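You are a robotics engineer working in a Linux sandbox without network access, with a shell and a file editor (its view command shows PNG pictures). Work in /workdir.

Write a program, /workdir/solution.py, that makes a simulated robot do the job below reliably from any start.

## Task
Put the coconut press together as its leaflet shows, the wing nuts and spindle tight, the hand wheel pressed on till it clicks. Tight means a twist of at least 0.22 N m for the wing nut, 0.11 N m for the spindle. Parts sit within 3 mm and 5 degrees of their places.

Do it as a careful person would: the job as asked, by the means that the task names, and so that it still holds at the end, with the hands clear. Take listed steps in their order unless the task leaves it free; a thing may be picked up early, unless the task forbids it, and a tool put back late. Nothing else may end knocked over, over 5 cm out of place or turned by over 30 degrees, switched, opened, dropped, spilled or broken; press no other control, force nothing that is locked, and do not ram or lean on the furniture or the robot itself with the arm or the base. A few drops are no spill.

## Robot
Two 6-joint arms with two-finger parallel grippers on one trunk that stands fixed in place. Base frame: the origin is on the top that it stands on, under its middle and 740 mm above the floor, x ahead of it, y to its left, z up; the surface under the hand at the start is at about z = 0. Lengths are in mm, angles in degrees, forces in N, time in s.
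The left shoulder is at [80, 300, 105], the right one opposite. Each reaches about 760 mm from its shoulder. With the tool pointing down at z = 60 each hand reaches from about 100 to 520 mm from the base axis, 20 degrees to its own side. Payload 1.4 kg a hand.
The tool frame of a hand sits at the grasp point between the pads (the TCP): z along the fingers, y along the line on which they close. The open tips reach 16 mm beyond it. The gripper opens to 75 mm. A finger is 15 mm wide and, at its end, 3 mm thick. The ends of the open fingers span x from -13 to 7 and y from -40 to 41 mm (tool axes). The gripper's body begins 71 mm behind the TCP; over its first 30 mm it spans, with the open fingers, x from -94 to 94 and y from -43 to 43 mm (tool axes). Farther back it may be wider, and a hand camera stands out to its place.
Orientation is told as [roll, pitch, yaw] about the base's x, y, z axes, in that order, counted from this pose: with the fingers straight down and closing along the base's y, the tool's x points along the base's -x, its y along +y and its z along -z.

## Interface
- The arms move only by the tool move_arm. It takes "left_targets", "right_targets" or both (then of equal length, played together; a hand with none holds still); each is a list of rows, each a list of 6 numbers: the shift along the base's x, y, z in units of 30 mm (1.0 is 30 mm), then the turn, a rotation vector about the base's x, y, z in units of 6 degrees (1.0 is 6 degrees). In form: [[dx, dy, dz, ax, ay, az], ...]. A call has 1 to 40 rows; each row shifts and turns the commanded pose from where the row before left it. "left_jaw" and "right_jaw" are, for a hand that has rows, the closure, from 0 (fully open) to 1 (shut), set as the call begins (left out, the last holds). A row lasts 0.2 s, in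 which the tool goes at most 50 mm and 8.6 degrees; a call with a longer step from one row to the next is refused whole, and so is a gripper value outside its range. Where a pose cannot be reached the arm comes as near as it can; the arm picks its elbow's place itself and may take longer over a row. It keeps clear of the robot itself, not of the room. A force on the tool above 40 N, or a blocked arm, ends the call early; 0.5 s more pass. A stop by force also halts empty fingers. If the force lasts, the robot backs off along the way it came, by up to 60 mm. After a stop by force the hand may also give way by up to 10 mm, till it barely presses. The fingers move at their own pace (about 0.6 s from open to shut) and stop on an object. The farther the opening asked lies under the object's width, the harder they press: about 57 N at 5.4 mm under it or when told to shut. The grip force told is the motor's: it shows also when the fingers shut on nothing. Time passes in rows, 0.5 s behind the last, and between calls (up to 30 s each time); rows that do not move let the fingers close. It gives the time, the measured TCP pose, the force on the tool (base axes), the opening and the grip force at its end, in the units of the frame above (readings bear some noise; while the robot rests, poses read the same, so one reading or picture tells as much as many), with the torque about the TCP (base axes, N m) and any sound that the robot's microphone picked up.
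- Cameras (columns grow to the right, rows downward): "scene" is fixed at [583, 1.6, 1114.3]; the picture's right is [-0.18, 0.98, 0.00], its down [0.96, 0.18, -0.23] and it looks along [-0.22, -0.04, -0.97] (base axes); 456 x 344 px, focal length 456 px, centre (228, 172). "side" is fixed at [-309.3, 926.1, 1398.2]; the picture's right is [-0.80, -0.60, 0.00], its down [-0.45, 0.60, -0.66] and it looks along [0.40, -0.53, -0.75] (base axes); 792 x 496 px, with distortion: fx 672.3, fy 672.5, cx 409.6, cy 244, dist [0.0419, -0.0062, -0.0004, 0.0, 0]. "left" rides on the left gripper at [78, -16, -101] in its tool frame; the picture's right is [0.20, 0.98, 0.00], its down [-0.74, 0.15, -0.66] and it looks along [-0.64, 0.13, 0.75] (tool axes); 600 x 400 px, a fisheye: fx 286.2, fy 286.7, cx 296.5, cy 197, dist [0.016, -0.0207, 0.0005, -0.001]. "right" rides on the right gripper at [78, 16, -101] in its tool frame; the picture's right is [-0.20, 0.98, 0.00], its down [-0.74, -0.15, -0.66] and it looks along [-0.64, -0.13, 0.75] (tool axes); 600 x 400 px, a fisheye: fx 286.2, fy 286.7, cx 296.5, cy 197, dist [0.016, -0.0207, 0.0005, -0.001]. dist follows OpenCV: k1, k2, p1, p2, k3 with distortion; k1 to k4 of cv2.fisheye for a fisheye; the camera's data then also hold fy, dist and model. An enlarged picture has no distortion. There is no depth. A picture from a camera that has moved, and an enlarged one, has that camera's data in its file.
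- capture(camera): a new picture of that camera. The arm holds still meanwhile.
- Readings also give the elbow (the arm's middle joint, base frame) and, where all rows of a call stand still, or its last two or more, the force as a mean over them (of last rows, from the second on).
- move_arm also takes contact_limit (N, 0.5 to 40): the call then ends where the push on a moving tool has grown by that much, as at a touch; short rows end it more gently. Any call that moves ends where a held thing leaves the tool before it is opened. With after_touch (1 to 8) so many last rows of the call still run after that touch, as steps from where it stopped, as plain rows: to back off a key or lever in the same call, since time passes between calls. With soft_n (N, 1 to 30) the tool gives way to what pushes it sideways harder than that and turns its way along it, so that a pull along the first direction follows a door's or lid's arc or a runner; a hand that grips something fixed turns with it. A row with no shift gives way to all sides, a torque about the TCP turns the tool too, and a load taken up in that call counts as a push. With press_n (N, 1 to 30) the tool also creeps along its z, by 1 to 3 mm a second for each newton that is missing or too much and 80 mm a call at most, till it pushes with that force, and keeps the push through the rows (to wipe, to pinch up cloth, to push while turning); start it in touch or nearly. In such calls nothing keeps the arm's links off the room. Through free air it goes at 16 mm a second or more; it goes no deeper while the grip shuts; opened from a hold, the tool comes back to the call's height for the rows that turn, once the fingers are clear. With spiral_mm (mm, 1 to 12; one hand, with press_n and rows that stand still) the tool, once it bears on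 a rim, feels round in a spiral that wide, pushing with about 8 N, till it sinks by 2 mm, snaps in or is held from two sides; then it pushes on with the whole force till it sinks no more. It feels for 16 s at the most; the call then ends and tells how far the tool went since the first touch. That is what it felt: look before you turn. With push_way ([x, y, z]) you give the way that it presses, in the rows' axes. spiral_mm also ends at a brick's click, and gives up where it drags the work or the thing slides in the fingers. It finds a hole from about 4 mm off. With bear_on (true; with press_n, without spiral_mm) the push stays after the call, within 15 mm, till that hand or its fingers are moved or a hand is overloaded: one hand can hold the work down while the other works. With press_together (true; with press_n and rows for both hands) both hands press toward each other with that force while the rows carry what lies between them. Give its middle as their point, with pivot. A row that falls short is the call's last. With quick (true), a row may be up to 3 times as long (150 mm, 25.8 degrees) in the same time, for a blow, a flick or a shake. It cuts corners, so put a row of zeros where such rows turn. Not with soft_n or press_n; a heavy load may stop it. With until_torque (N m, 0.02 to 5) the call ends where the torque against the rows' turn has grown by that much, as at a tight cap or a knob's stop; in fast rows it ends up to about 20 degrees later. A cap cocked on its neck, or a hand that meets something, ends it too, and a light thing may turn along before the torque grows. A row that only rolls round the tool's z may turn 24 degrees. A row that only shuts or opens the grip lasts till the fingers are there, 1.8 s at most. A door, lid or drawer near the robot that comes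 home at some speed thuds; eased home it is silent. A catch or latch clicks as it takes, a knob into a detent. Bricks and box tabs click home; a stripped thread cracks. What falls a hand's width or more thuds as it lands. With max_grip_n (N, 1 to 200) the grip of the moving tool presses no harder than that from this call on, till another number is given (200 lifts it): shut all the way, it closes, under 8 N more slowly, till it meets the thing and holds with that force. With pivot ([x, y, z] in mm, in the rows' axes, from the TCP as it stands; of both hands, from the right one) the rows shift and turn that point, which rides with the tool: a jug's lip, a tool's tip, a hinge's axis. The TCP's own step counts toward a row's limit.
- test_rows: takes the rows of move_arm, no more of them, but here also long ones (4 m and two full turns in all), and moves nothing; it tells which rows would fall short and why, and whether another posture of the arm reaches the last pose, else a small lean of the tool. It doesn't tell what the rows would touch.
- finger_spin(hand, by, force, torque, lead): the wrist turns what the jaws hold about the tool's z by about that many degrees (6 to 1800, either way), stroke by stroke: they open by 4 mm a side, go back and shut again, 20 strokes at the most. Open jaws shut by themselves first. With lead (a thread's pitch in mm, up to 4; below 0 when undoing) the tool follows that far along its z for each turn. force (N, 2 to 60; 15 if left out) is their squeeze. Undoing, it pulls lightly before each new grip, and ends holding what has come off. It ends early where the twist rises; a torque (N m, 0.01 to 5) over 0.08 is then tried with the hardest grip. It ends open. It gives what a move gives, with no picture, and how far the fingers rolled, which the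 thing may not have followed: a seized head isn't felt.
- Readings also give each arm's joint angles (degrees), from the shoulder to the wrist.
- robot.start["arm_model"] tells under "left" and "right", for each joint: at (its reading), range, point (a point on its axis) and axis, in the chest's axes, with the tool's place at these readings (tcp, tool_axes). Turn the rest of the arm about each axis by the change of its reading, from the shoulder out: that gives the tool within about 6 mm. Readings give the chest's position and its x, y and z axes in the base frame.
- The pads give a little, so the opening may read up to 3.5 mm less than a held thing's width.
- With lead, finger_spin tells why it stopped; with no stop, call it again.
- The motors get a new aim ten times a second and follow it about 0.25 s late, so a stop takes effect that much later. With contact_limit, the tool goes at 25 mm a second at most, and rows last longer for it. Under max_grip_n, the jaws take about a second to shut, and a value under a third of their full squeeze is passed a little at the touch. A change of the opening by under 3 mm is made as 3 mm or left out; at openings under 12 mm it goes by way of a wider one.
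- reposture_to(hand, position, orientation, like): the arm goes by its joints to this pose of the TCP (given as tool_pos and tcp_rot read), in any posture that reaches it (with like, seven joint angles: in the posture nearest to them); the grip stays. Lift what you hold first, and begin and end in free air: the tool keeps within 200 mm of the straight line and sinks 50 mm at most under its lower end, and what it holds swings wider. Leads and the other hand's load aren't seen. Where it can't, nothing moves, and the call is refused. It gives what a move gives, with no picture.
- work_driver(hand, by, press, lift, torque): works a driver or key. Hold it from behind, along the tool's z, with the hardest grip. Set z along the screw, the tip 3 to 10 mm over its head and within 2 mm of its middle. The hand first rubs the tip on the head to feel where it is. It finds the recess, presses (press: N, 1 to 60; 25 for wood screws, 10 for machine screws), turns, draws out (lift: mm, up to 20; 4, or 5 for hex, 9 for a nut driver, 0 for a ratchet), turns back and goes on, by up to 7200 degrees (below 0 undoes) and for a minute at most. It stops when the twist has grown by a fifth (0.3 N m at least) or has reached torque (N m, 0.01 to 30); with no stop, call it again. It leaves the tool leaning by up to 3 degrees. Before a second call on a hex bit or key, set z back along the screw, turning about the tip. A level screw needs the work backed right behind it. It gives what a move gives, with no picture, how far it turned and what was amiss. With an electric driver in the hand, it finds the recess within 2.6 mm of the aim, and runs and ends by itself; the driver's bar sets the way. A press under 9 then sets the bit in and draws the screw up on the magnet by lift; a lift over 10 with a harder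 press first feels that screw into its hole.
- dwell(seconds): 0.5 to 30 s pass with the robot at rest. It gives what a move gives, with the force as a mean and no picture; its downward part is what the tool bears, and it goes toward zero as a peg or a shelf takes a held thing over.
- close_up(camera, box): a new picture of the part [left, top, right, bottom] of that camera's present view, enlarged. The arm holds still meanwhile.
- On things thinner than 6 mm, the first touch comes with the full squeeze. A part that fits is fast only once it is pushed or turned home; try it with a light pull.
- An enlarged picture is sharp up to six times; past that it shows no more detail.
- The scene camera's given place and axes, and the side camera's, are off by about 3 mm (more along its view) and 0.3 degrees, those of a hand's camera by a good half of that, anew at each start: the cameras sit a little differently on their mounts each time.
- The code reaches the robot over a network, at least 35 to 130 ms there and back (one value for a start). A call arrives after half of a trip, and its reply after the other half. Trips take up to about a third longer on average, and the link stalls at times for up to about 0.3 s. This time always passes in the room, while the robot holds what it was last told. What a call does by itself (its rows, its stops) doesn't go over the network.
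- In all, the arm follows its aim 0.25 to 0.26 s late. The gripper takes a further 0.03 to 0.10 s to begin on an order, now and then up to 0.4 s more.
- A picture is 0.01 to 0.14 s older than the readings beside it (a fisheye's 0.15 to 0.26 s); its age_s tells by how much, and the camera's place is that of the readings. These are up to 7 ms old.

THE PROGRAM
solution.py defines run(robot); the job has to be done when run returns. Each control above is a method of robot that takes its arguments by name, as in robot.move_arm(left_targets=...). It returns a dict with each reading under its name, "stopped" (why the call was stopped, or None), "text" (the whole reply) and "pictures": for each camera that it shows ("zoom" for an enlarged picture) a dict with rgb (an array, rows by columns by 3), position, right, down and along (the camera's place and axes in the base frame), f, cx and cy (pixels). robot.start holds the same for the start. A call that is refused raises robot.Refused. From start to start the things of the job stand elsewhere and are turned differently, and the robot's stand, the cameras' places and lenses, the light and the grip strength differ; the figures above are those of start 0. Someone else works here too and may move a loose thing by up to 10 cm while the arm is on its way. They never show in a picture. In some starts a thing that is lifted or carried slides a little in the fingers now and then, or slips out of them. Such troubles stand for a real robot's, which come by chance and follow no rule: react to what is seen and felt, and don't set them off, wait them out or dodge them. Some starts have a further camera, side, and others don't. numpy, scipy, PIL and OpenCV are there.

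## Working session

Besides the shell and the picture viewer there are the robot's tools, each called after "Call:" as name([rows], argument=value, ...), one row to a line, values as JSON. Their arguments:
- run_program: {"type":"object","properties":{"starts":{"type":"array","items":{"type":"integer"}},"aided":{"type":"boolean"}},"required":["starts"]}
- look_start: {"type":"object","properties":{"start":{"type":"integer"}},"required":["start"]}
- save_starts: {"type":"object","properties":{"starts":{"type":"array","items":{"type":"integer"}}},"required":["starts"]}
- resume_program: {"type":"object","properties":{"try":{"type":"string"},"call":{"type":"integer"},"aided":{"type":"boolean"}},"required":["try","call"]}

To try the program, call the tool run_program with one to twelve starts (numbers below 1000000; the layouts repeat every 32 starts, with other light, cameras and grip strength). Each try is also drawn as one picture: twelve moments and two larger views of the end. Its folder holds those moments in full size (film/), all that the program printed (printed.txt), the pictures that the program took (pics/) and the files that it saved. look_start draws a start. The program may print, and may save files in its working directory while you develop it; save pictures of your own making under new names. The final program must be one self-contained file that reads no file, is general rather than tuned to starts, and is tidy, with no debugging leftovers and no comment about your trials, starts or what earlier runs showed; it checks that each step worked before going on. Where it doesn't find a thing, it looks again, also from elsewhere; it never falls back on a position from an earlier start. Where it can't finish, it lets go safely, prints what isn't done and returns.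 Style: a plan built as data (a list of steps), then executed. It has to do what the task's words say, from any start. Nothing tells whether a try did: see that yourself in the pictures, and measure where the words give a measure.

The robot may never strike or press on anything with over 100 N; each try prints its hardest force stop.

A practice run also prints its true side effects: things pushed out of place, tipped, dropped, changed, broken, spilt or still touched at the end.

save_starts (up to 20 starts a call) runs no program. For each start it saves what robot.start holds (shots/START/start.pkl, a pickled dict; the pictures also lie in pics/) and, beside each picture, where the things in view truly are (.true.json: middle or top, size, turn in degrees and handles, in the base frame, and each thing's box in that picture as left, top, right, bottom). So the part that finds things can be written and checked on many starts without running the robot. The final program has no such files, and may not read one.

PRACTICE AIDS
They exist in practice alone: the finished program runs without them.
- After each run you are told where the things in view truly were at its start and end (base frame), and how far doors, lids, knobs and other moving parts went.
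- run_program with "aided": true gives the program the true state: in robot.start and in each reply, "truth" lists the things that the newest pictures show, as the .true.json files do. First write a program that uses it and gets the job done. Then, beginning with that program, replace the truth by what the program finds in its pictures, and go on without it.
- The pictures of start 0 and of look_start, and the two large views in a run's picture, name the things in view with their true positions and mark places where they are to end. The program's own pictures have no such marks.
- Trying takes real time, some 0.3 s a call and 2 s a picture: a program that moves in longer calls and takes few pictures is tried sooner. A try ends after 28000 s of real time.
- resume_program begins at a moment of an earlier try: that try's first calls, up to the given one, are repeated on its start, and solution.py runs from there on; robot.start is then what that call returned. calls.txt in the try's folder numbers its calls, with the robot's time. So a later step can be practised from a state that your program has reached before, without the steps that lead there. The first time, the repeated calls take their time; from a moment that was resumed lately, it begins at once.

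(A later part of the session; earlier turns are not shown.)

```bash
cd /workdir && cat src/70_plan.py src/87_thread.py src/40_belief.py
```

```text
# ---------------------------------------------------------------- keeping clear, and choosing grips

class Room:
    """What one arm has to keep clear of, but for some things; extra shapes count as well.

    alone: take the other arm to be parked.
    """
    OWN = 10                                # the robot keeps its hands at least this far from the arms' feet

    def __init__(self, world, arm, but=(), extra=(), alone=False):
        self.arm = arm
        shapes = world.obstacles((*but, arm.held)) + list(extra)
        self.shapes = [(shape, inv(pose), apply(pose, shape.centre)) for shape, pose in shapes]
        other = arm.other
        self.other = other.balls(PARKED[other.name], other.gap) if alone else other.bulk()
        self.other = self.other[self.other[:, 3] > 9]
        reach = np.vstack([AREA[world.top > 0], [(0, -410)]] + [apply(pose, shape.corners)[:, :2]
                                                                for shape, pose in world.shapes()])
        self.far, self.right = max(reach[:, 0].max(), 600) + 10, reach[:, 1].min() - 80

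    def apart(self, points):
        """How far points lie from the things and the room's walls."""
        gaps, square = np.minimum(self.far - points[:, 0], points[:, 1] - self.right), (points ** 2).sum(1)
        for shape, back, centre in self.shapes:
            near = np.flatnonzero(square - 2 * points @ centre + centre @ centre < (shape.radius + shape.NEAR) ** 2)
            margin = self.OWN * (shape is ARM_FOOT)
            gaps[near] = np.minimum(gaps[near], shape.distance(apply(back, points[near])) - margin)
        return gaps

    def gaps(self, balls):
        points = balls[..., :3].reshape(-1, 3)
        gaps = np.minimum(points[:, 2], self.apart(points))
        near = np.flatnonzero(((points > self.other[:, :3].min(0) - 130)
                               & (points < self.other[:, :3].max(0) + 130)).all(1))
        for *centre, radius in self.other:
            gaps[near] = np.minimum(gaps[near], np.linalg.norm(points[near] - centre, axis=1) - radius - 15)
        return gaps.reshape(balls.shape[:-1]) - balls[..., 3]

    def spare(self, q, gap):
        """The arm's clearance for close work, in multiples of what each part of it needs."""
        balls = self.arm.balls(q, gap)[..., :-2, :]
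        return (self.gaps(balls) / np.interp(balls[..., 3], (2, 8, 20, 46), (1.6, 4, 7, 12))).min(-1)

    def clearance(self, q):
        """The clearance in mm of the arm and its load."""
        arm = self.arm
        balls = arm.balls(q, arm.gap)[..., :-2, :]
        if arm.held:
            skin = apply(inv(arm.pose()) @ arm.held.pose(), arm.held.shape.skin)
            balls = np.concatenate([balls, placed(chain(q, arm.base)[0], np.c_[skin, np.full(len(skin), 3)])], -2)
        return self.gaps(balls).min(-1)

    def passable(self, a, b, ends, margin):
        """Is the straight way between two sets of joint angles free? Near the route's ends less room will do."""
        q = np.linspace(a, b, int(travel(a, b) / 14) + 2)
        need = np.min([np.minimum(margin, clear - 3 + 0.15 * travel(q, end)) for end, clear in ends], axis=0)
        return (self.clearance(q) > need).all()

    def route(self, goal, margin=20):
        """True joint angles that lead from where the arm is to goal."""
        arm, random = self.arm, np.random.default_rng(0)
        start = joints_for(arm.pose(), arm.base)
        ends = [(q, self.clearance(q)) for q in (start, goal)]
        if self.passable(start, goal, ends, margin):
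            return [goal]
        for count, spread in ((60, 0.6), (160, 1.0), (300, 1.8)):
            share = random.uniform(-0.3, 1.3, (count, 1)).clip(0, 1)
            vias = start + share * (goal - start) + spread * random.normal(size=(count, 6)) * [8, 12, 14, 14, 10, 18]
            vias += spread * random.uniform(size=(count, 1)) * [0, -35, 0, 8, 0, 0]
            vias = vias.clip(LOW + arm.bias + 5, HIGH + arm.bias - 5)
            nodes = np.vstack([start, goal, vias[(self.clearance(vias) > margin) & (arm.ease(vias) > 0)]])
            lean = chain(nodes, arm.base)[0][:, 2, :3]
            cost = travel(nodes[:, None], nodes) + 40 + 300 * np.linalg.norm(lean[:, None] - lean, axis=2)
            free = set()
            for _ in range(6 * count):
                length, before = dijkstra(cost, indices=1, return_predecessors=True)
                if np.isinf(length[0]):
                    break
                legs = [(0, before[0])]
                while legs[-1][1] != 1:
                    legs.append((legs[-1][1], before[legs[-1][1]]))
                for i, j in legs:
                    if (i, j) not in free and not self.passable(nodes[i], nodes[j], ends, margin):
                        cost[i, j] = cost[j, i] = 0
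                        break
                    free.add((i, j))
                else:
                    return [nodes[j] for _, j in legs]
        if margin > 8:
            return self.route(goal, margin / 2)
        raise Trouble("no free way for the arm")

    def merits(self, tools, gaps, lifts):
        """How good tool poses are to work at, coming straight from above; above zero they will do."""
        q = joints_for(shifted(tools[..., None, :, :], np.outer(lifts, Z)), self.arm.base)
        merit = np.minimum((self.arm.ease(q).min(-1) - 2.5) / 14, 1)
        for T in self.arm.barred:
            merit[np.linalg.norm((tools - T) * [1, 1, 1, 0.015], axis=(-2, -1)) < 0.3] = -1
        ease = merit.copy()
        for k, gap in itertools.product(range(len(lifts)), np.unique(gaps)):
            left = (merit > 0) & (gaps == gap)
            if left.any():
                merit[left] = np.minimum(merit[left], (self.spare(q[left][:, k], gap) - 1) / 1.5)
        return np.where(merit > 0, merit + 0.3 * ease, -1)


def travel(a, b):
    """About how far the hand goes between two sets of joint angles, in mm."""
    return np.linalg.norm((a - b) * [7, 6, 5, 3.5, 3, 2], axis=-1)


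PAD = np.array([-1.0, 0, 9])                # the point between the pads that a part is held at


def jaw_frames(sites, tilts, floor=None, about=None, back=0.0):
    """Tool frames in a part's frame, with the jaws leaning about their closing line.

    sites: (x, y, direction of closing); floor: the height that the fingertips reach down to;
    about: instead of that, the height of the pads' middle; back: how far the hand stays back from there.
    """
    frames = []
    for (x, y, yaw), tilt in itertools.product(sites, tilts):
        R = rot(Z * (yaw - 90)) @ rot(-Y * tilt) @ DOWN
        z = about or floor + 7 * np.cos(np.radians(tilt)) + 7.5 * abs(np.sin(np.radians(tilt)))
        frames.append(frame([x, y, z] - R @ (PAD + back * Z), R))
    return frames


class Grips:
    """Ways to take a part with a squeeze of force.

    Each family is (cost, the part's width there, the room left on each side of it, frames).
    """

    def __init__(self, force, *families):
        self.force, self.frames = force, np.array([T for *_, frames in families for T in frames])
        costs, self.widths, play = np.array([figures for *figures, frames in families for _ in frames]).T
        self.openings = np.minimum(self.widths + 2 * play, OPENING)
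        self.costs = costs + np.abs(np.degrees(np.arctan2(self.frames[:, 2, 0], -self.frames[:, 2, 2]))) / 200


def turns(step):
    """Frames turned about z, all the way round."""
    return frame(R=spin(2, np.arange(0, 360, step)))


def alike(kind):
    """The turns about its z that leave a part as it is."""
    return turns(360 / kind.fold if kind.fold else 15)


def on_wall(radius, angles):
    return [(radius * np.cos(np.radians(a)), radius * np.sin(np.radians(a)), a + flip)
            for a in angles for flip in (0, 180)]


def across(*directions):
    return [(0, 0, direction) for direction in directions]


TILTS, LYING = range(-40, 61, 10), [*range(-142, -37, 15), *range(38, 143, 15)]
GRIPS = {
    "beaker": Grips(12, (0, 52, 9, jaw_frames(across(90), TILTS, 23))),
    "pan": Grips(45, (0, 3, 7, jaw_frames(on_wall(64.5, range(-65, 246, 10)), range(-20, 41, 10), 7.5))),
    "sieve": Grips(30, (0, 16, 11, jaw_frames(across(90), TILTS, 8.5))),
    "bag": Grips(20, (0, 23, 11, jaw_frames(across(90), TILTS, 54.5))),
    "cylinder": Grips(45, (0, 3, 8, jaw_frames(on_wall(46.3, [0]), TILTS, 73))),
    "piston": Grips(40, (0, 24, 11, jaw_frames(across(90), TILTS, 29.5))),
    "crossbar": Grips(55, (0, 31.7, 9, jaw_frames(across(90), TILTS, 3)),
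                      (0.2, 28.5, 9, jaw_frames(across(*range(-75, 76, 15)), TILTS, 14.3))),
    "nut": Grips(40, (0, 20.7, 9, jaw_frames(across(90), TILTS, 3.5)),
                 (0.2, 20.7, 9, jaw_frames(across(75, 105), TILTS, 3.5)),
                 (0.5, 20.7, 10, jaw_frames(across(60, 120), TILTS, 3.5))),
    "spindle": Grips(50, (0, 27.6, 10, jaw_frames(across(90), [*range(-140, -29, 10), *range(30, 141, 5)], about=57)),
                     (0.5, 27.6, 5, jaw_frames(across(90), LYING, about=57)),
                     *((0.7, 13.4, 5, jaw_frames(across(90), LYING, about=z, back=4 - z / 10)) for z in (9, 20, 32))),
    "wheel": Grips(55, (0, 48.5, 9, jaw_frames(across(30), range(-40, 81, 10), about=19.5)),
                   (0.5, 54.6, 8, jaw_frames(across(0), range(-40, 81, 10), about=19.5))),
}


def grips_of(thing):
    return GRIPS[thing.name.split()[-1]]
# ---------------------------------------------------------------- threads and the push fit

TURNING = {"nut": Grips(200, (0, 44, 8, jaw_frames(across(90), range(20, 71, 5), 6))),
           "spindle": Grips(200, (0, 27.6, 9, jaw_frames(across(90), range(20, 76, 5), about=57)))}

Swing = collections.namedtuple("Swing", "merit arm grip first length")


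class Fitter(Worker):
    """Turns parts home in strokes about the vertical, with the hand leaning as far as its reach asks."""

    def swing_for(self, arm, step):
        """The best range of headings, clockwise from the first, through which the hand can go round the part."""
        thing, grips = self.world[step.part], TURNING[step.part.split()[-1]]
        tools = frame(self.seat(step)[:3, 3]) @ turns(5) @ grips.frames[:, None]
        room = Room(self.world, arm, (thing,), alone=True)
        merits = least = room.merits(tools, grips.openings[0], (0, max(self.height(step), 0)))
        swings = []
        for count in range(1, 23):
            least = np.minimum(least, np.roll(merits, count, 1))
            worth = (least > 0) * (np.minimum(least, 0.6) + 0.1 * least + count / 15 - grips.costs[:, None] / 2)
            g, k = np.unravel_index(worth.argmax(), worth.shape)
            swings.append(Swing(worth[g, k], arm, grips.frames[g], 5.0 * k, 5.0 * count))
        return max(swings[13:], key=lambda swing: swing.merit)

    def heading(self, swing):
        middle = swing.first - swing.length / 2
        return middle + wrap(yaw_of(swing.arm.pose() @ inv(swing.grip)) - middle)

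    def round_part(self, step, swing, heading, lift=0.0):
        """The tool's frame about the part, at a heading."""
        return flat(*self.seat(step)[:2, 3], heading, self.world[step.part].pose()[2, 3] + lift) @ swing.grip

    def arc(self, step, swing, to, sink=0.0):
        """Readings for the way round the part to a heading, going down by sink."""
        start = self.heading(swing)
        shares = np.linspace(0, 1, int(abs(to - start) / 10) + 2)[1:]
        return [swing.arm.readings_for(self.round_part(step, swing, start + share * (to - start), -share * sink))
                for share in shares]

    def hold_heading(self, step, swing):
        """The first heading at which the jaws meet a wing nut squarely: on its hub, or on the tips of its wings."""
        thing, headings = self.world[step.part], swing.first - np.arange(0, 90, 2.0)
        off = np.abs(wrap(headings - yaw_of(thing.pose()), 180))
        return headings[np.argmax((off < 16) | (off > 81))] if thing.kind.fold else swing.first

    def take_thread(self, arm, step, tool):
        """Set the held part on its thread, turn it under a light push, and pull; true if it stays."""
        axis, rest = frame(self.seat(step)[:3, 3]), step.turns * step.pitch
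        hold = inv(axis) @ tool(0)
        turned_by = lambda turn, height: arm.readings_for(axis @ flat(0, 0, -turn, height) @ hold)
        arm.glide(arm.line(tool(rest - 7)), pace=5, free=False)
        arm.follow([turned_by(turn, rest - 7) for turn in range(0, 46, 5)], pace=15, free=False, until_torque=0.5)
        self.measure(arm, step)
        low = self.height(step)
        arm.follow([turned_by(45, height) for height in (rest, rest + 9)], pace=5, free=False, still=2)
        self.measure(arm, step)
        trace("thread", low, self.height(step), arm.force, (inv(self.seat(step)) @ arm.held.pose())[:2, 3])
        if self.height(step) > min(low + 4, rest + 4.5):
            return False
        arm.follow([turned_by(45, rest - 1)], pace=5, free=False)
        return True

    def screw(self, arm, step, tool):
        thing = arm.held
        for attempt in range(4):
            if self.take_thread(arm, step, tool):
                break
            self.align(arm, step, tool, step.gates[-1])
        else:
            raise Trouble(f"the {thing.name} does not take its thread")
        self.release(arm, self.world[step.support])
        yaw = yaw_of(inv(self.seat(step)) @ thing.pose())
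        thing.put(step.offset @ flat(0, 0, yaw, (step.turns - 0.1) * step.pitch), [0.2, 0.2, 0.5, 0.2, 0.2, 5],
                  self.world[step.support], [0, 0, 2, 0, 0, 20])

    def encircle(self, step, swing):
        """Bring the open jaws round the part to where a stroke begins."""
        arm, thing = swing.arm, self.world[step.part]
        arm.glide(self.arc(step, swing, self.hold_heading(step, swing)), pace=46, still=0)
        if not self.world.look_at(arm.camera, thing, [self.world[step.support]]):
            raise Trouble(f"the {thing.name} is not on its thread")
        arm.settle(self.round_part(step, swing, self.hold_heading(step, swing)), PAD, [2.5, 2.5, 3, 4, 4, 8], 3)

    def twist(self, arm, step):
        """The torque about the part's axis against a clockwise turn, with the joints' friction in it."""
        return arm.torque[2] + np.cross(arm.pose()[:3, 3] - self.seat(step)[:3, 3], arm.force)[2] / 1000

    def stroke(self, step, swing, gently):
        """Take the part, turn it clockwise and let go; true if the twist rose. Gently: step by step, until tight."""
        arm, thing, enough = swing.arm, self.world[step.part], 0.2 + 1.8 * step.torque
        self.encircle(step, swing)
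        start, end = self.heading(swing), swing.first - swing.length
        if gently:
            arm.jaws(0, rows=1, max_grip_n=200)
            for heading in np.arange(start - 3, max(end, start - 60), -3):
                arm.follow([arm.readings_for(self.round_part(step, swing, heading))], pace=15, free=False, still=2)
                trace("twist", heading, self.heading(swing), self.twist(arm, step), arm.gap, arm.force, arm.torque)
                if self.twist(arm, step) > enough:
                    break
            risen = self.twist(arm, step) > enough
        else:
            path = self.arc(step, swing, end, (start - end) / 360 * step.pitch)
            risen = not arm.follow(path, pace=40, wait=2, still=0, free=False, gap=0, max_grip_n=200,
                                   until_torque=step.torque + 0.2) or self.twist(arm, step) > enough - 0.1
        turn = self.heading(swing) - start
        trace("stroke", thing.name, self.height(step), yaw_of(thing.pose()), start, turn, arm.gap, arm.force, self.twist(arm, step), risen)
        thing.local = nudge(thing.local, np.r_[0, 0, turn / 360 * step.pitch, 0, 0, turn])
        self.world.belief.loosen(thing.name, [0.02, 0.02, 0.08 * step.pitch, 0.02, 0.02, 15 if risen else 5])
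        arm.jaws(arm.opening, rows=1)
        return risen

    def tighten(self, step):
        thing = self.world[step.part]
        swing = max((self.swing_for(arm, step) for arm in self.arms), key=lambda swing: swing.merit)
        arm = swing.arm
        arm.opening = TURNING[step.part.split()[-1]].openings[0]
        trace("swing", arm.name, swing.merit, lean_of(DOWN @ swing.grip[:3, :3]), swing.first, swing.length)
        if swing.merit <= 0:
            raise Trouble(f"no hand can turn the {thing.name}")
        self.clear_for(arm)
        tool = self.round_part(step, swing, self.hold_heading(step, swing))
        self.go(arm, shifted(tool, (self.hover(thing, tool) - 15) * Z), gap=arm.opening)
        self.world.orient(arm)
        self.world.look_at(arm.camera, thing, [self.world[step.support]])
        arm.glide(arm.line(self.round_part(step, swing, self.hold_heading(step, swing))), pace=10)
        risen = tight = False
        for _ in range(int((self.height(step) / step.pitch + 1.5) * 8)):
            gently, risen = risen, self.stroke(step, swing, risen)
            tight = gently and risen
            if tight:
                break
        self.world.look_at(arm.camera, thing, [self.world[step.support]])
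        self.rise(arm, 20)
        if not tight or self.height(step) > 2.5:
            raise Trouble(f"the {thing.name} does not get tight")
        self.world["crossbar"].play[:] = thing.play[:] = 0

    def press_on(self, arm, step, tool):
        """Push the held part down harder and harder until it clicks, turning a little in the way that tightens."""
        thing = arm.held
        self.lower(arm, step, tool)
        arm.glide(arm.line(tool(0)), pace=4, free=False, still=2)
        self.measure(arm, step)
        rest = shifted(thing.pose(), -self.height(step) * Z)
        hold = inv(thing.pose()) @ arm.pose()
        for count, force in enumerate(range(8, 66, 4)):
            q = arm.readings_for(rest @ flat(0, 0, -0.6 * min(count, 6)) @ hold)
            pushed = arm.push(q, force, inv(hold)[:3, 3])
            trace("push", force, self.height(step), arm.force, arm.torque, arm.aim - arm.q, arm.q - q, arm.heard)
            if self.clicked() or not pushed or np.linalg.norm(arm.force) > 34:
                break
        arm.push(q, 0, inv(hold)[:3, 3])
        trace("eased", self.height(step), arm.force, arm.torque, arm.q - q)
        self.release(arm, self.world[step.support])
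# ---------------------------------------------------------------- what is known, and how well

class Trouble(Exception):
    """A step went wrong in a way that another try may mend."""


MISHAPS = (Trouble, ValueError, np.linalg.LinAlgError)


class Belief:
    """A Kalman filter over named blocks of small corrections."""

    def __init__(self):
        self.x, self.P, self.at = np.zeros(0), np.zeros((0, 0)), {}

    def __getitem__(self, key):
        return self.x[self.at[key]]

    def restart(self, key, sigma, J=None):
        """Set a block to zero, uncertain by sigma (or by a covariance) on top of what J takes from the others."""
        sigma = np.asarray(sigma, float)
        if key not in self.at:
            self.at[key] = slice(len(self.x), len(self.x) + len(sigma))
            self.x, self.P = np.pad(self.x, (0, len(sigma))), np.pad(self.P, (0, len(sigma)))
        at = self.at[key]
        J = np.zeros((len(sigma), len(self.x))) if J is None else np.pad(J, ((0, 0), (0, len(self.x) - J.shape[1])))
        cross = J @ self.P
        own = cross @ J.T + (np.diag(sigma ** 2) if sigma.ndim == 1 else sigma)
        self.x[at], self.P[at], self.P[:, at] = 0, cross, cross.T
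        self.P[at, at] = own

    def loosen(self, key, sigma, keep=1.0):
        at = self.at[key]
        self.x[at] *= keep
        self.P[at] *= keep
        self.P[:, at] *= keep
        self.P[at, at] += np.diag(np.square(sigma))

    def slope(self, pose, keys):
        """The value of the function pose, and how it changes with the blocks named."""
        T, J = pose(), np.zeros((6, len(self.x)))
        for key in set(keys):
            for i in range(len(self.x))[self.at[key]]:
                self.x[i] += 1e-3
                J[:, i] = between(T, pose()) / 1e-3
                self.x[i] -= 1e-3
        return T, J

    def learn(self, pose, keys, found, H, pull, floor):
        """Take in a fit: pose() was found at found, with information H and the remaining pull."""
        soften = np.linalg.inv(np.eye(6) + H @ floor)
        H, pull, before = soften @ H, soften @ pull, self.x.copy()
        for _ in range(3):
            T, J = self.slope(pose, keys)
            gain = self.P @ J.T @ np.linalg.inv(np.eye(6) + H @ J @ self.P @ J.T)
            self.x = before + gain @ (H @ (between(T, found) + J @ (self.x - before)) + pull)
        self.P = self.P - gain @ H @ J @ self.P
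        self.P = (self.P + self.P.T) / 2


class Thing:
    """Something with a pose: in the room, or on a parent that carries it along."""

    def __init__(self, belief, name, kind=None):
        self.belief, self.name, self.kind = belief, name, kind
        self.shape = kind.shape if kind else None
        self.local = self.parent = None
        self.sure = False                           # whether a hand's camera has seen it where it is
        self.play = np.zeros(6)                     # how far it may shift unnoticed

    @property
    def known(self):
        return self.local is not None and getattr(self.parent, "known", True)

    @property
    def keys(self):
        return [self.name] + (self.parent.keys if self.parent else [])

    def pose(self):
        if self.local is None:
            raise Trouble(f"the {self.name} is lost")
        T = nudge(self.local, self.belief[self.name])
        return self.parent.pose() @ T if self.parent else T

    def put(self, local, sigma, parent=None, play=(0,) * 6):
        self.local, self.parent, self.play = local, parent, np.array(play, float)
        self.belief.restart(self.name, sigma)
        return self

    def hang_on(self, parent, sigma, play):
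        """Change the parent; the pose stays, and gets less sure by sigma."""
        above = parent.pose if parent else frame
        local, J = self.belief.slope(lambda: inv(above()) @ self.pose(), self.keys + (parent.keys if parent else []))
        self.local, self.parent, self.play = local, parent, np.array(play, float)
        self.belief.restart(self.name, sigma, J)

    def seen_from(self, other, stirred=False):
        """The pose in the other's frame and its covariance; if stirred, as if it had shifted by its play."""
        T, J = self.belief.slope(lambda: inv(other.pose()) @ self.pose(), self.keys + other.keys)
        own = J[:, self.belief.at[self.name]] * self.play * stirred
        return T, J @ self.belief.P @ J.T + own @ own.T
```

```bash
cd /workdir && cat dev/off.py dev/planall.sh dev/tr.sh dev/mk.sh dev/t_plan.py; cat src/20_parts.py
```

```text
# offline: load(run,tag) -> Job from a checkpoint
exec(open('/workdir/dev/lib.py').read()); exec(open('/workdir/dev/harness.py').read())
def trace(*a,**k): pass
def load(run,tag): return restore('/workdir/runs/%s/cp_%s.pkl'%(run,tag.replace(' ','_')),None)
def step_of(n): return [s for s in PLAN if s.part==n][0]
def topview(w,focus=None,half=170,extra=(),arm_q=None,scale=None):
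    W=w.world; c=np.array([350,0]) if focus is None else np.array(focus[:2]); half=half if focus is not None else 700
    k=scale or 330/half; n=int(2*half*k); im=np.full((n,n,3),255,np.uint8)
    px=lambda p:(np.c_[(c[1]-np.atleast_2d(p)[:,1]),(c[0]-np.atleast_2d(p)[:,0])]*k+n/2).astype(np.int32)
    for m,col in ((W.top,(235,235,235)),(W.bare,(255,235,215))):
        for u,v in px(AREA[m>0]): cv2.rectangle(im,(int(u-2*k),int(v-2*k)),(int(u+2*k),int(v+2*k)),col,-1)
    for shape,pose in W.obstacles()+list(extra):
        for piece in shape.pieces: cv2.polylines(im,[cv2.convexHull(px(apply(pose,piece)))],True,(0,0,0),1)
    for n_,t in W.things.items():
        if t.known: cv2.putText(im,n_,tuple(int(v) for v in px(t.pose()[:3,3])[0]),0,.4,(0,0,255),1)
    if arm_q:
        for arm,q,gap in arm_q:
            for b in arm.balls(q,gap): cv2.circle(im,tuple(int(v) for v in px(b[:3])[0]),max(int(b[3]*k),1),(0,150,0),1)
    return im
#!/bin/bash
export OMP_NUM_THREADS=1 OPENBLAS_NUM_THREADS=1
cd /workdir; python3 dev/planall.py 0 "$@" > /tmp/p0 2>&1 & python3 dev/planall.py 1 "$@" > /tmp/p1 2>&1; wait; cat /tmp/p0 /tmp/p1 | sort
#!/bin/bash
# tr.sh run from to [width]: the trace between two patterns, without the looks
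grep -v -e ' look ' -e ' around ' -e examine -e ' find ' -e ' cmp ' -e ' stroke ' -e ' twist ' /workdir/runs/$1/trace.txt | sed -n "/$2/,/$3/p" | cut -c1-${4:-150}
#!/bin/bash
# mk.sh test.py [extra line]: build a development solution.py
cd /workdir; (for f in src/*.py; do cat $f; echo; echo; done; cat dev/harness.py; cat $1; echo "$2") > solution.py; python3 -c "import ast;ast.parse(open('/workdir/solution.py').read())"
RESUME = None; STEPS = range(11); QUIET = True
def run(robot):
    rb = Log(robot); w = None
    try:
        names = [s.part for s in PLAN]; steps = [PLAN[k] for k in STEPS]; step = None
        if RESUME:
            w = restore('/workdir/runs/%s/cp_%s.pkl' % (RESUME[0], RESUME[1].replace(' ', '_')), rb); steps = [s for s in steps if names.index(s.part) >= names.index(RESUME[1])]
        else:
            w = Job(rb); w.get_ready(); compare(w.world); checkpoint(w, rb, 'begun')
        for step in steps:
            checkpoint(w, rb, step.part); ok = w.do(step); compare(w.world, [step.part, 'stand'])
            if not ok: print('NOT DONE', step.part); break
        checkpoint(w, rb, 'end'); w.stand_down(step)
    except Exception: traceback.print_exc()
    finally: rb.save()
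# ---------------------------------------------------------------- the parts' shapes

def loop(points):
    return list(points) + [points[0]]


def rectangle(x, y, z):
    return loop([(x[0], y[0], z), (x[1], y[0], z), (x[1], y[1], z), (x[0], y[1], z)])


def turned(*profile):
    return Shape([(0, 0, profile)])


def rounded_top(x, y, z, radius):
    """The upper and the upright edges of a block with rounded edges, as bends."""
    size, bends = np.array([x, y, z], float) + [radius, -radius], []
    for axis, angle in itertools.product(range(3), range(15, 360, 30)):
        before, out, after = (np.roll(rot(X * (angle + turn)) @ Y, axis) for turn in (-15, 0, 15))
        ends = [np.where(out > 0.1, size[:, 1], np.where(out < -0.1, size[:, 0], size[:, k])) for k in (0, 1)]
        if out[2] > -0.1:
            bends.append((ends + radius * out, before, after))
    return bends


def bead(r, z, radius, first, last):
    return [(r + radius * np.cos(a), z + radius * np.sin(a), 0) for a in np.radians(np.arange(first, last + 1, 30))]


PLATE, DECK, SHOULDER, STUD_TOP, POST_X, RING_Y = 8.0, 52.0, 156.0, 182.0, 89.9, -102.8
CORNERS = list(itertools.product((-1, 1), repeat=2))


def make_stand():
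    """Origin on the table midway between the posts; the beaker's ring lies along -y."""
    posts = [(s * POST_X, 0, [(9, DECK, 1), (9, SHOULDER, 1), (4.85, SHOULDER, 0), (4.85, STUD_TOP - 2.6, 0),
                              (4, STUD_TOP - 0.1, 1), (0, STUD_TOP - 0.1, 0)]) for s in (-1, 1)]
    pegs = [(50.25 * a, 50.25 * b, [(3.85, DECK, 1), (3.85, 58.4, 0), (1.2, 64, 1), (0, 64, 0)]) for a, b in CORNERS]
    ring = [(0, RING_Y, [(27.95, PLATE, 1), (27.95, 14, 1), (25.4, 14, 1), (23.45, 11.9, 1), (23.45, PLATE, 1)])]
    wood = np.array([(-111.7, 111.7), (-71.6, 79.75), (4, DECK)])
    plate = np.array([(-114.1, 114.1), (-134.1, 81.5), (-0.5, PLATE)])
    return Shape(posts + pegs + ring, [box(*wood + [0.9, -0.9]), box(*plate + [0.5, -0.5])],
                 [rectangle((-111.4, 111.4), (-71.3, 79.5), PLATE + 0.4)],
                 rounded_top(*wood, 3.2) + rounded_top(*plate, 1.5))


def make_pan():
    """The spout points along -y."""
    dish = [(0, 0, 0), (65.6, 0, 1), (65.9, 20, 1), (63, 20, 1), (63, 4, 1), (4, 4, 1), (4, 9, 0), (1.5, 12, 1),
            (0, 12, 0)]
    studs = [(x, y, [(3, 4, 1), (3, 9, 0), (1.1, 12.6, 0)]) for x, y, _ in circle(52.1, 0, 6)]
    lines = [[(10.5 * s, -66, z), (10.5 * s, -98, z)] for s in (-1, 1) for z in (0, 13.7)]
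    lines.append([(-10.5, -98, 13.7), (-10.5, -98, 0), (10.5, -98, 0), (10.5, -98, 13.7)])
    spout = [box(x, (-98, -65), (0, z)) for x, z in (((-10.5, 10.5), 2.5), ((-10.5, -9), 13.7), ((9, 10.5), 13.7))]
    return Shape([(0, 0, dish)] + studs, spout, lines)


def make_crossbar():
    size = ((-105.7, 105.7), (-15.85, 15.85))
    boss = (0, 0, [(14.25, 12, 1), (14.25, 22, 1), (8.7, 22, 1), (7.5, 20.4, 0), (7.5, 12, 0)])
    holes = [(s * POST_X, 0, [(5.6, 11.9, 1), (5.6, 11.5, 0)]) for s in (-1, 1)]
    lines = [rectangle(*size, z) for z in (0.4, 11.9)]
    lines += [[(105.7 * a, 15.85 * b, 0), (105.7 * a, 15.85 * b, 11.9)] for a, b in CORNERS]
    return Shape([boss] + holes, [box(*size, (0, 11.9))], lines)


def make_nut():
    """The wings lie along x."""
    wing = ((10.35, 4), (19.7, 8.4), (22.1, 20.9), (20.3, 23.6), (14.3, 23.7), (9.85, 16))
    faces = [[(s * x, y, z) for x, z in wing] for s in (-1, 1) for y in (-1.9, 1.9)]
    hub = [(5.25, 0, 0), (10.35, 0, 1), (10.35, 16, 1), (5.25, 16, 1), (5.25, 0, 0)]
    return Shape([(0, 0, hub)], [faces[0] + faces[1], faces[2] + faces[3]], faces)


def make_wheel():
    """Six lobes, one of them along x."""
    a = np.arange(73) * np.pi / 36
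    rim = lambda r, z: np.c_[(r + 1.55 * np.cos(6 * a))[:, None] * np.c_[np.cos(a), np.sin(a)], np.full(73, z)]
    under, low, high, top = rim(24.4, 12.8), rim(25.75, 14.3), rim(25.75, 24.2), rim(24.5, 25.5)
    out = unit(np.cross(low[np.r_[1:73, 1]] - low[np.r_[71, 0:72]], Z))
    bends = [(under, -Z, out - Z), (low, out - Z, out), (high, out, out + Z), (top, out + Z, Z)]
    bends += [([low[k], high[k]], out[k] + out[k - 1], out[k] + out[k + 1]) for k in range(1, 72)]
    core = np.vstack([circle(26.2, z, 6) for z in (13.4, 25)])
    return Shape([(0, 0, [(0, 0, 0), (10.8, 0, 0), (11.5, 0.7, 0), (11.5, 12.8, 0)])], [core], bends=bends)


def make_leaflet():
    """A board that leans back along x."""
    face = [(-96, -210, 3), (-96, 210, 3), (56, 210, 263), (56, -210, 263)]
    return Shape([], [face + [(x, y, z) for x, z in ((96, 0), (62, 260)) for y in (-210, 210)]], [loop(face)])


class Kind:
    """What a part looks like and how it may lie.

    colours: points in the part with the colour that they show;
    fold: how often it repeats in a turn about its z (0 for a round part);
    rests: the turns from upright in which it can lie on the table;
    doubt: how far from where its colours show it has to be looked for.
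    """

    def __init__(self, shape, colours, fold=0, rests=((0, 0, 0),), doubt=None):
        self.shape, self.fold, self.doubt = shape, fold, doubt or np.clip(0.45 * shape.radius, 12, 32)
        self.colours = [(name, np.array(points, float)) for name, points in colours.items()]
        self.rests = [self._resting(rot(turn)) for turn in rests]

    def _resting(self, R):
        middle = R @ [0, 0, self.shape.centre[2]]
        return frame((-middle[0], -middle[1], -(self.shape.corners @ R[2]).min()), R)

    def marks(self, rest):
        """The coloured points of the part lying at rest, and points of the table around it."""
        marks = [(name, apply(rest, points)) for name, points in self.colours]
        if all(name != "table" for name, _ in marks):
            z = marks[0][1][:, 2].mean()
            foot, ways = apply(rest, self.shape.corners)[:, :2], circle(1, 0, 16)[:, :2]
            foot = foot[(ways @ foot.T).argmax(1)] + (6 + z / 2) * ways
            foot = np.vstack([foot, foot[:1]])
            run = np.r_[0, np.cumsum(np.linalg.norm(np.diff(foot, axis=0), axis=1))]
            at = np.arange(16) / 16 * run[-1]
            marks.append(("table", np.c_[np.interp(at, run, foot[:, 0]), np.interp(at, run, foot[:, 1]), [z] * 16]))
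        return marks

    def period(self, rest):
        """The turn on the table after which it looks the same (0: any)."""
        return 360 if rest[2, 2] ** 2 < 0.99 else 360 / self.fold if self.fold else 0


def rings(*sizes):
    return np.vstack([circle(r, z, 8) for r, z in sizes])


KINDS = {
    "stand": Kind(make_stand(), {"wood": box((-95, -45, 0, 45, 95), (-62, 0, 62), (DECK,)),
                                 "pale": box((-95, -50, 50, 95), (-127, -110), (PLATE,))}, 1),
    "leaflet": Kind(make_leaflet(), {"print": [(-96 + 152 * t, y, 3 + 260 * t) for t in (0.1, 0.35, 0.6, 0.85)
                                               for y in (-180, -110, -35, 35, 110, 180)],
                                     "table": [(-108, y, 0) for y in range(-200, 201, 50)]
                                     + [(-85, y, 0) for y in (-235, -225, 225, 235)]},
                    fold=12, doubt=120),                    # it faces the robot, so few turns need trying
    "pan": Kind(make_pan(), {"pale": np.vstack([rings((58, 10), (25, 4)), box((-3, 3), (-75, -90), (6,))])}, 1),
    "crossbar": Kind(make_crossbar(), {"red": box((-100, -70, -45, -25, 25, 45, 70, 100), (-9, 9), (10,))}, 2),
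    "piston": Kind(turned((0, 0, 0), (42.4, 0, 0), (43.4, 3, 1), (43.4, 26, 1), (11.9, 26, 1), (11.9, 44.5, 1),
                          (10.5, 46, 1), (0, 46, 0)), {"blue": rings((37, 16), (18, 24))}),
    "sieve": Kind(turned((0, 0, 0), (43, 0, 1), (43, 3.4, 0), (41.4, 5, 0), (8, 5, 1), (8, 18, 1), (5, 21, 1),
                         (0, 21, 0)), {"brass": rings((37, 4), (18, 4))}),
    "bag": Kind(turned((0, 0, 0), (35.5, 0, 0), (39.5, 3, 0), (40.6, 9, 0), (41.25, 22, 0), (40.7, 36, 0),
                       (39.5, 42, 0), (33, 46.4, 0), (20, 48.8, 0), (10.6, 51.9, 1), (10.6, 54, 0), (12.9, 65.7, 1),
                       (0, 65.7, 0)), {"cream": rings((33, 32), (16, 48))}),
    "cylinder": Kind(turned((45, 0, 0), *bead(46.4, 1.6, 1.5, -75, 45), (47, 3.2, 0), (47, 84.8, 0),
                            *bead(46.4, 86.4, 1.5, -45, 195), (45, 84.8, 0), (45, 0, 0)),
                     {"steel": rings((40, 20), (40, 72), (20, 48))}),
    "block": Kind(turned((0, 0, 0), (31.8, 0, 1), (31.8, 28, 1), (7.85, 28, 1), (7.4, 27, 0), (7.4, 2, 0)),
                  {"wood": rings((26, 16), (17, 24))}),
    "beaker": Kind(turned((0, 0, 0), (20.8, 0, 0), (22.5, 1.8, 0), (25.55, 36.9, 0), (26.3, 36.9, 1), (26.3, 38.9, 1),
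                          (24.2, 38.9, 1), (21.3, 2.3, 1), (0, 2.3, 0)), {"grey": rings((17, 24), (8, 16))}),
    "wheel": Kind(make_wheel(), {"black": rings((19, 20), (8, 20))}, 6),
    "nut": Kind(make_nut(), {"brass": np.vstack([circle(7.5, 12, 6), box((-17, -12, 12, 17), (0,), (16,))])}, 2),
    "spindle": Kind(turned((0, 0, 0), (4.5, 0, 1), (6.7, 4, 0), (6.7, 50, 0), (13.8, 50, 1), (13.8, 63.7, 1),
                           (4.95, 63.7, 0), (4.95, 73, 0), (3.6, 74.7, 1), (0, 74.7, 0)),
                    {"metal": np.vstack([box((0,), (0,), range(6, 72, 8)), box((0,), (-8, 8), (54, 60))])},
                    rests=((0, 81.7, 0),)),
}

# The middle and the spread of: red over blue, green over both and brightness (as logarithms,
# against the table top), and the amount of fine detail.
COLOURS = {
    "table": ((0, 0, -0.1, 0), (0.11, 0.055, 0.55, 1)),
    "wood": ((0.8, -0.07, -0.45, 0), (0.4, 0.11, 0.6, 1)),
    "brass": ((1.0, 0.15, -0.35, 0), (0.55, 0.14, 0.8, 1)),
    "red": ((1.15, -0.45, -0.7, 0), (0.6, 0.25, 0.65, 1)),
    "blue": ((-0.55, -0.05, -0.3, 0), (0.33, 0.1, 0.6, 1)),
    "pale": ((0.29, -0.045, 0.25, 0), (0.15, 0.06, 0.65, 1)),
    "cream": ((0.41, -0.02, 0.2, 0), (0.12, 0.05, 0.6, 1)),
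    "grey": ((0.32, -0.04, -0.25, 0), (0.15, 0.06, 0.6, 1)),
    "black": ((0.26, -0.04, -1.15, 0), (0.18, 0.08, 0.5, 1)),
    "steel": ((0.08, -0.02, -0.75, 0.07), (0.18, 0.07, 0.55, 0.06)),
    "metal": ((0.23, -0.04, -0.25, 0.07), (0.15, 0.06, 0.95, 0.055)),
    "print": ((0.38, -0.04, 0, 0.07), (0.28, 0.12, 0.9, 0.052)),
}
GLOSSY = ("pale", "cream")                  # these may glare white
```

```bash
cd /workdir && grep -n "pan" runs/031_start67/trace.txt | cut -c1-200 | head -50
```

```text
9:11 15 examine scene pan 0.77 0.95 787 [159.43 52.00 -137.79] ov0007
10:12 15 examine scene pan 0.18 1.00 777 [388.00 362.86 -179.64] ov0008
11:12 15 find scene pan 0.35 [0.58 0.39]
48:36 15 look side pan 0.93 781 [0.42 -0.57 -0.63 -0.05 -0.06 -0.17] 5.61 ov0031
60:46 36 around left pan 0.76 1.00 359 [-0.45 -1.28 -3.69 0.01 0.62 -0.35] ov0042
102:68 74 around left pan 0.76 1.00 404 [0.29 0.23 -2.78 0.08 0.25 -0.01] ov0080
106:70 74 look left pan 0.79 670 [-0.88 0.81 0.80 -0.17 -0.16 0.03] 25.07 ov0084
107:71 74 examine left pan 0.84 1.00 636 [161.19 53.24 163.22] ov0085
110:74 89 around right pan 0.69 1.00 329 [0.13 1.34 2.01 -0.07 0.17 -0.16] ov0088
123:77 89 cmp pan [150.43 64.44 10.11] err [-15.57 -4.56 0.11] yaw -136.75 163.00 lean 0.04 0 at 77
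142:79 98 around right pan 0.86 0.76 140 [0.17 -0.74 0.55 0.08 -0.04 -0.07] ov0101
158:90 113 around right pan 0.70 0.53 183 [-0.15 -1.17 0.64 0.17 0.02 0.01] ov0113
224:130 137 CHECKPOINT pan 130
226:130 137 choose pan stand right 3.12 3 40.00 [412.96 -63.94 52.22]
228:132 144 around right pan 0.77 0.85 587 [-0.42 0.61 -0.86 0.13 0.15 0.08] ov0156
233:133 144 look right pan 0.74 588 [-0.22 0.00 -0.39 0.03 -0.02 0.05] 2.54 ov0161
234:134 144 examine right pan 0.81 0.76 560 [161.18 52.51 -16.75] ov0162
235:137 148 look right pan 0.77 667 [-0.63 -1.01 -0.77 0.06 -0.06 -0.03] 6.76 ov0163
237:139 150 look right pan 0.75 651 [0.39 0.54 -0.15 -0.06 0.06 0.04] 2.39 ov0164
239:140 152 gripped pan 3.50 51.40
240:142 154 look right pan 0.67 658 [-1.05 -0.04 -1.20 0.36 1.53 -0.24] 3.87 ov0165
241:142 154 hold pan 3.50 51.30 [0.94 -0.82 -0.76 -1.02 0.15 -1.16]
246:145 162 look right pan 0.76 465 [0.14 0.13 2.46 -0.13 1.40 0.14] 26.59 ov0170
247:145 162 hold pan 3.50 50.70 [-0.54 -0.98 0.75 -2.12 -0.17 -1.96]
250:147 162 look scene pan 0.83 625 [2.07 0.93 -1.11 -0.06 0.57 0.93] 21.18 ov0173
252:148 162 look side pan 0.77 966 [0.31 -0.45 -1.22 -0.03 0.08 0.21] 8.20 ov0175
253:148 162 relative pan [0.38 2.97 32.14] 0.57 sd [0.11 0.11 0.15 0.07 0.07 0.09]
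254:150 166 look right pan 0.71 479 [0.01 -0.33 1.40 -0.05 0.91 -0.20] 11.88 ov0176
255:150 166 hold pan 3.50 50.80 [0.70 -0.89 -0.94 -1.42 -0.02 -1.29]
258:152 166 look scene pan 0.82 631 [0.22 0.25 -0.03 0.01 0.23 0.24] 4.08 ov0179
260:153 166 look side pan 0.77 957 [-0.05 -0.06 -0.16 0.15 0.02 0.17] 2.85 ov0181
261:153 166 relative pan [-0.35 4.73 16.65] 1.09 sd [0.11 0.10 0.15 0.06 0.07 0.08]
263:158 172 look right pan 0.72 450 [0.09 -0.80 3.99 -0.45 -0.37 -0.17] 79.47 ov0182
264:158 172 hold pan 3.50 51.20 [-1.03 -1.18 2.33 -0.72 -0.25 -1.00]
267:160 172 look scene pan 0.83 643 [3.30 1.13 -1.03 -0.32 0.09 -0.46] 57.12 ov0185
269:161 172 look side pan 0.78 957 [0.03 -0.32 -0.49 -0.02 -0.11 0.04] 1.48 ov0187
270:161 172 relative pan [-0.12 0.74 16.77] 0.32 sd [0.13 0.13 0.23 0.08 0.08 0.09]
272:163 174 look right pan 0.72 457 [-0.27 -0.58 0.94 0.01 1.06 -0.11] 12.06 ov0188
273:163 174 hold pan 3.50 50.50 [1.12 -0.96 -1.04 -1.19 0.03 -1.34]
276:165 177 look right pan 0.70 459 [0.07 0.14 -0.11 -0.28 0.13 0.20] 5.82 ov0189
277:165 177 hold pan 3.50 50.80 [1.08 -0.93 -1.16 -1.33 -0.27 -1.29]
280:167 177 look scene pan 0.81 674 [0.02 0.28 -1.05 -0.23 0.17 -0.18] 3.89 ov0192
282:168 177 look side pan 0.77 942 [0.14 -0.15 -1.24 0.14 0.10 0.01] 3.19 ov0194
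283:168 177 relative pan [-0.79 1.68 -0.21] 0.15 sd [0.11 0.10 0.15 0.06 0.07 0.08]
284:170 179 look right pan 0.65 459 [0.38 -0.32 1.15 -0.88 0.27 0.24] 20.23 ov0195
285:170 179 hold pan 3.50 50.60 [1.16 -0.85 -0.99 -1.39 -0.77 -1.22]
288:172 179 look scene pan 0.81 649 [0.02 0.08 -0.11 -0.18 0.54 -0.30] 12.06 ov0198
290:173 179 look side pan 0.77 940 [0.10 -0.28 -0.52 0.49 0.09 -0.05] 16.70 ov0200
291:173 179 relative pan [-0.85 1.63 -0.29] 0.28 sd [0.10 0.09 0.13 0.06 0.07 0.07]
293:175 182 look right pan 0.67 434 [-0.02 -0.09 0.02 -0.34 0.08 0.12] 4.72 ov0201
```

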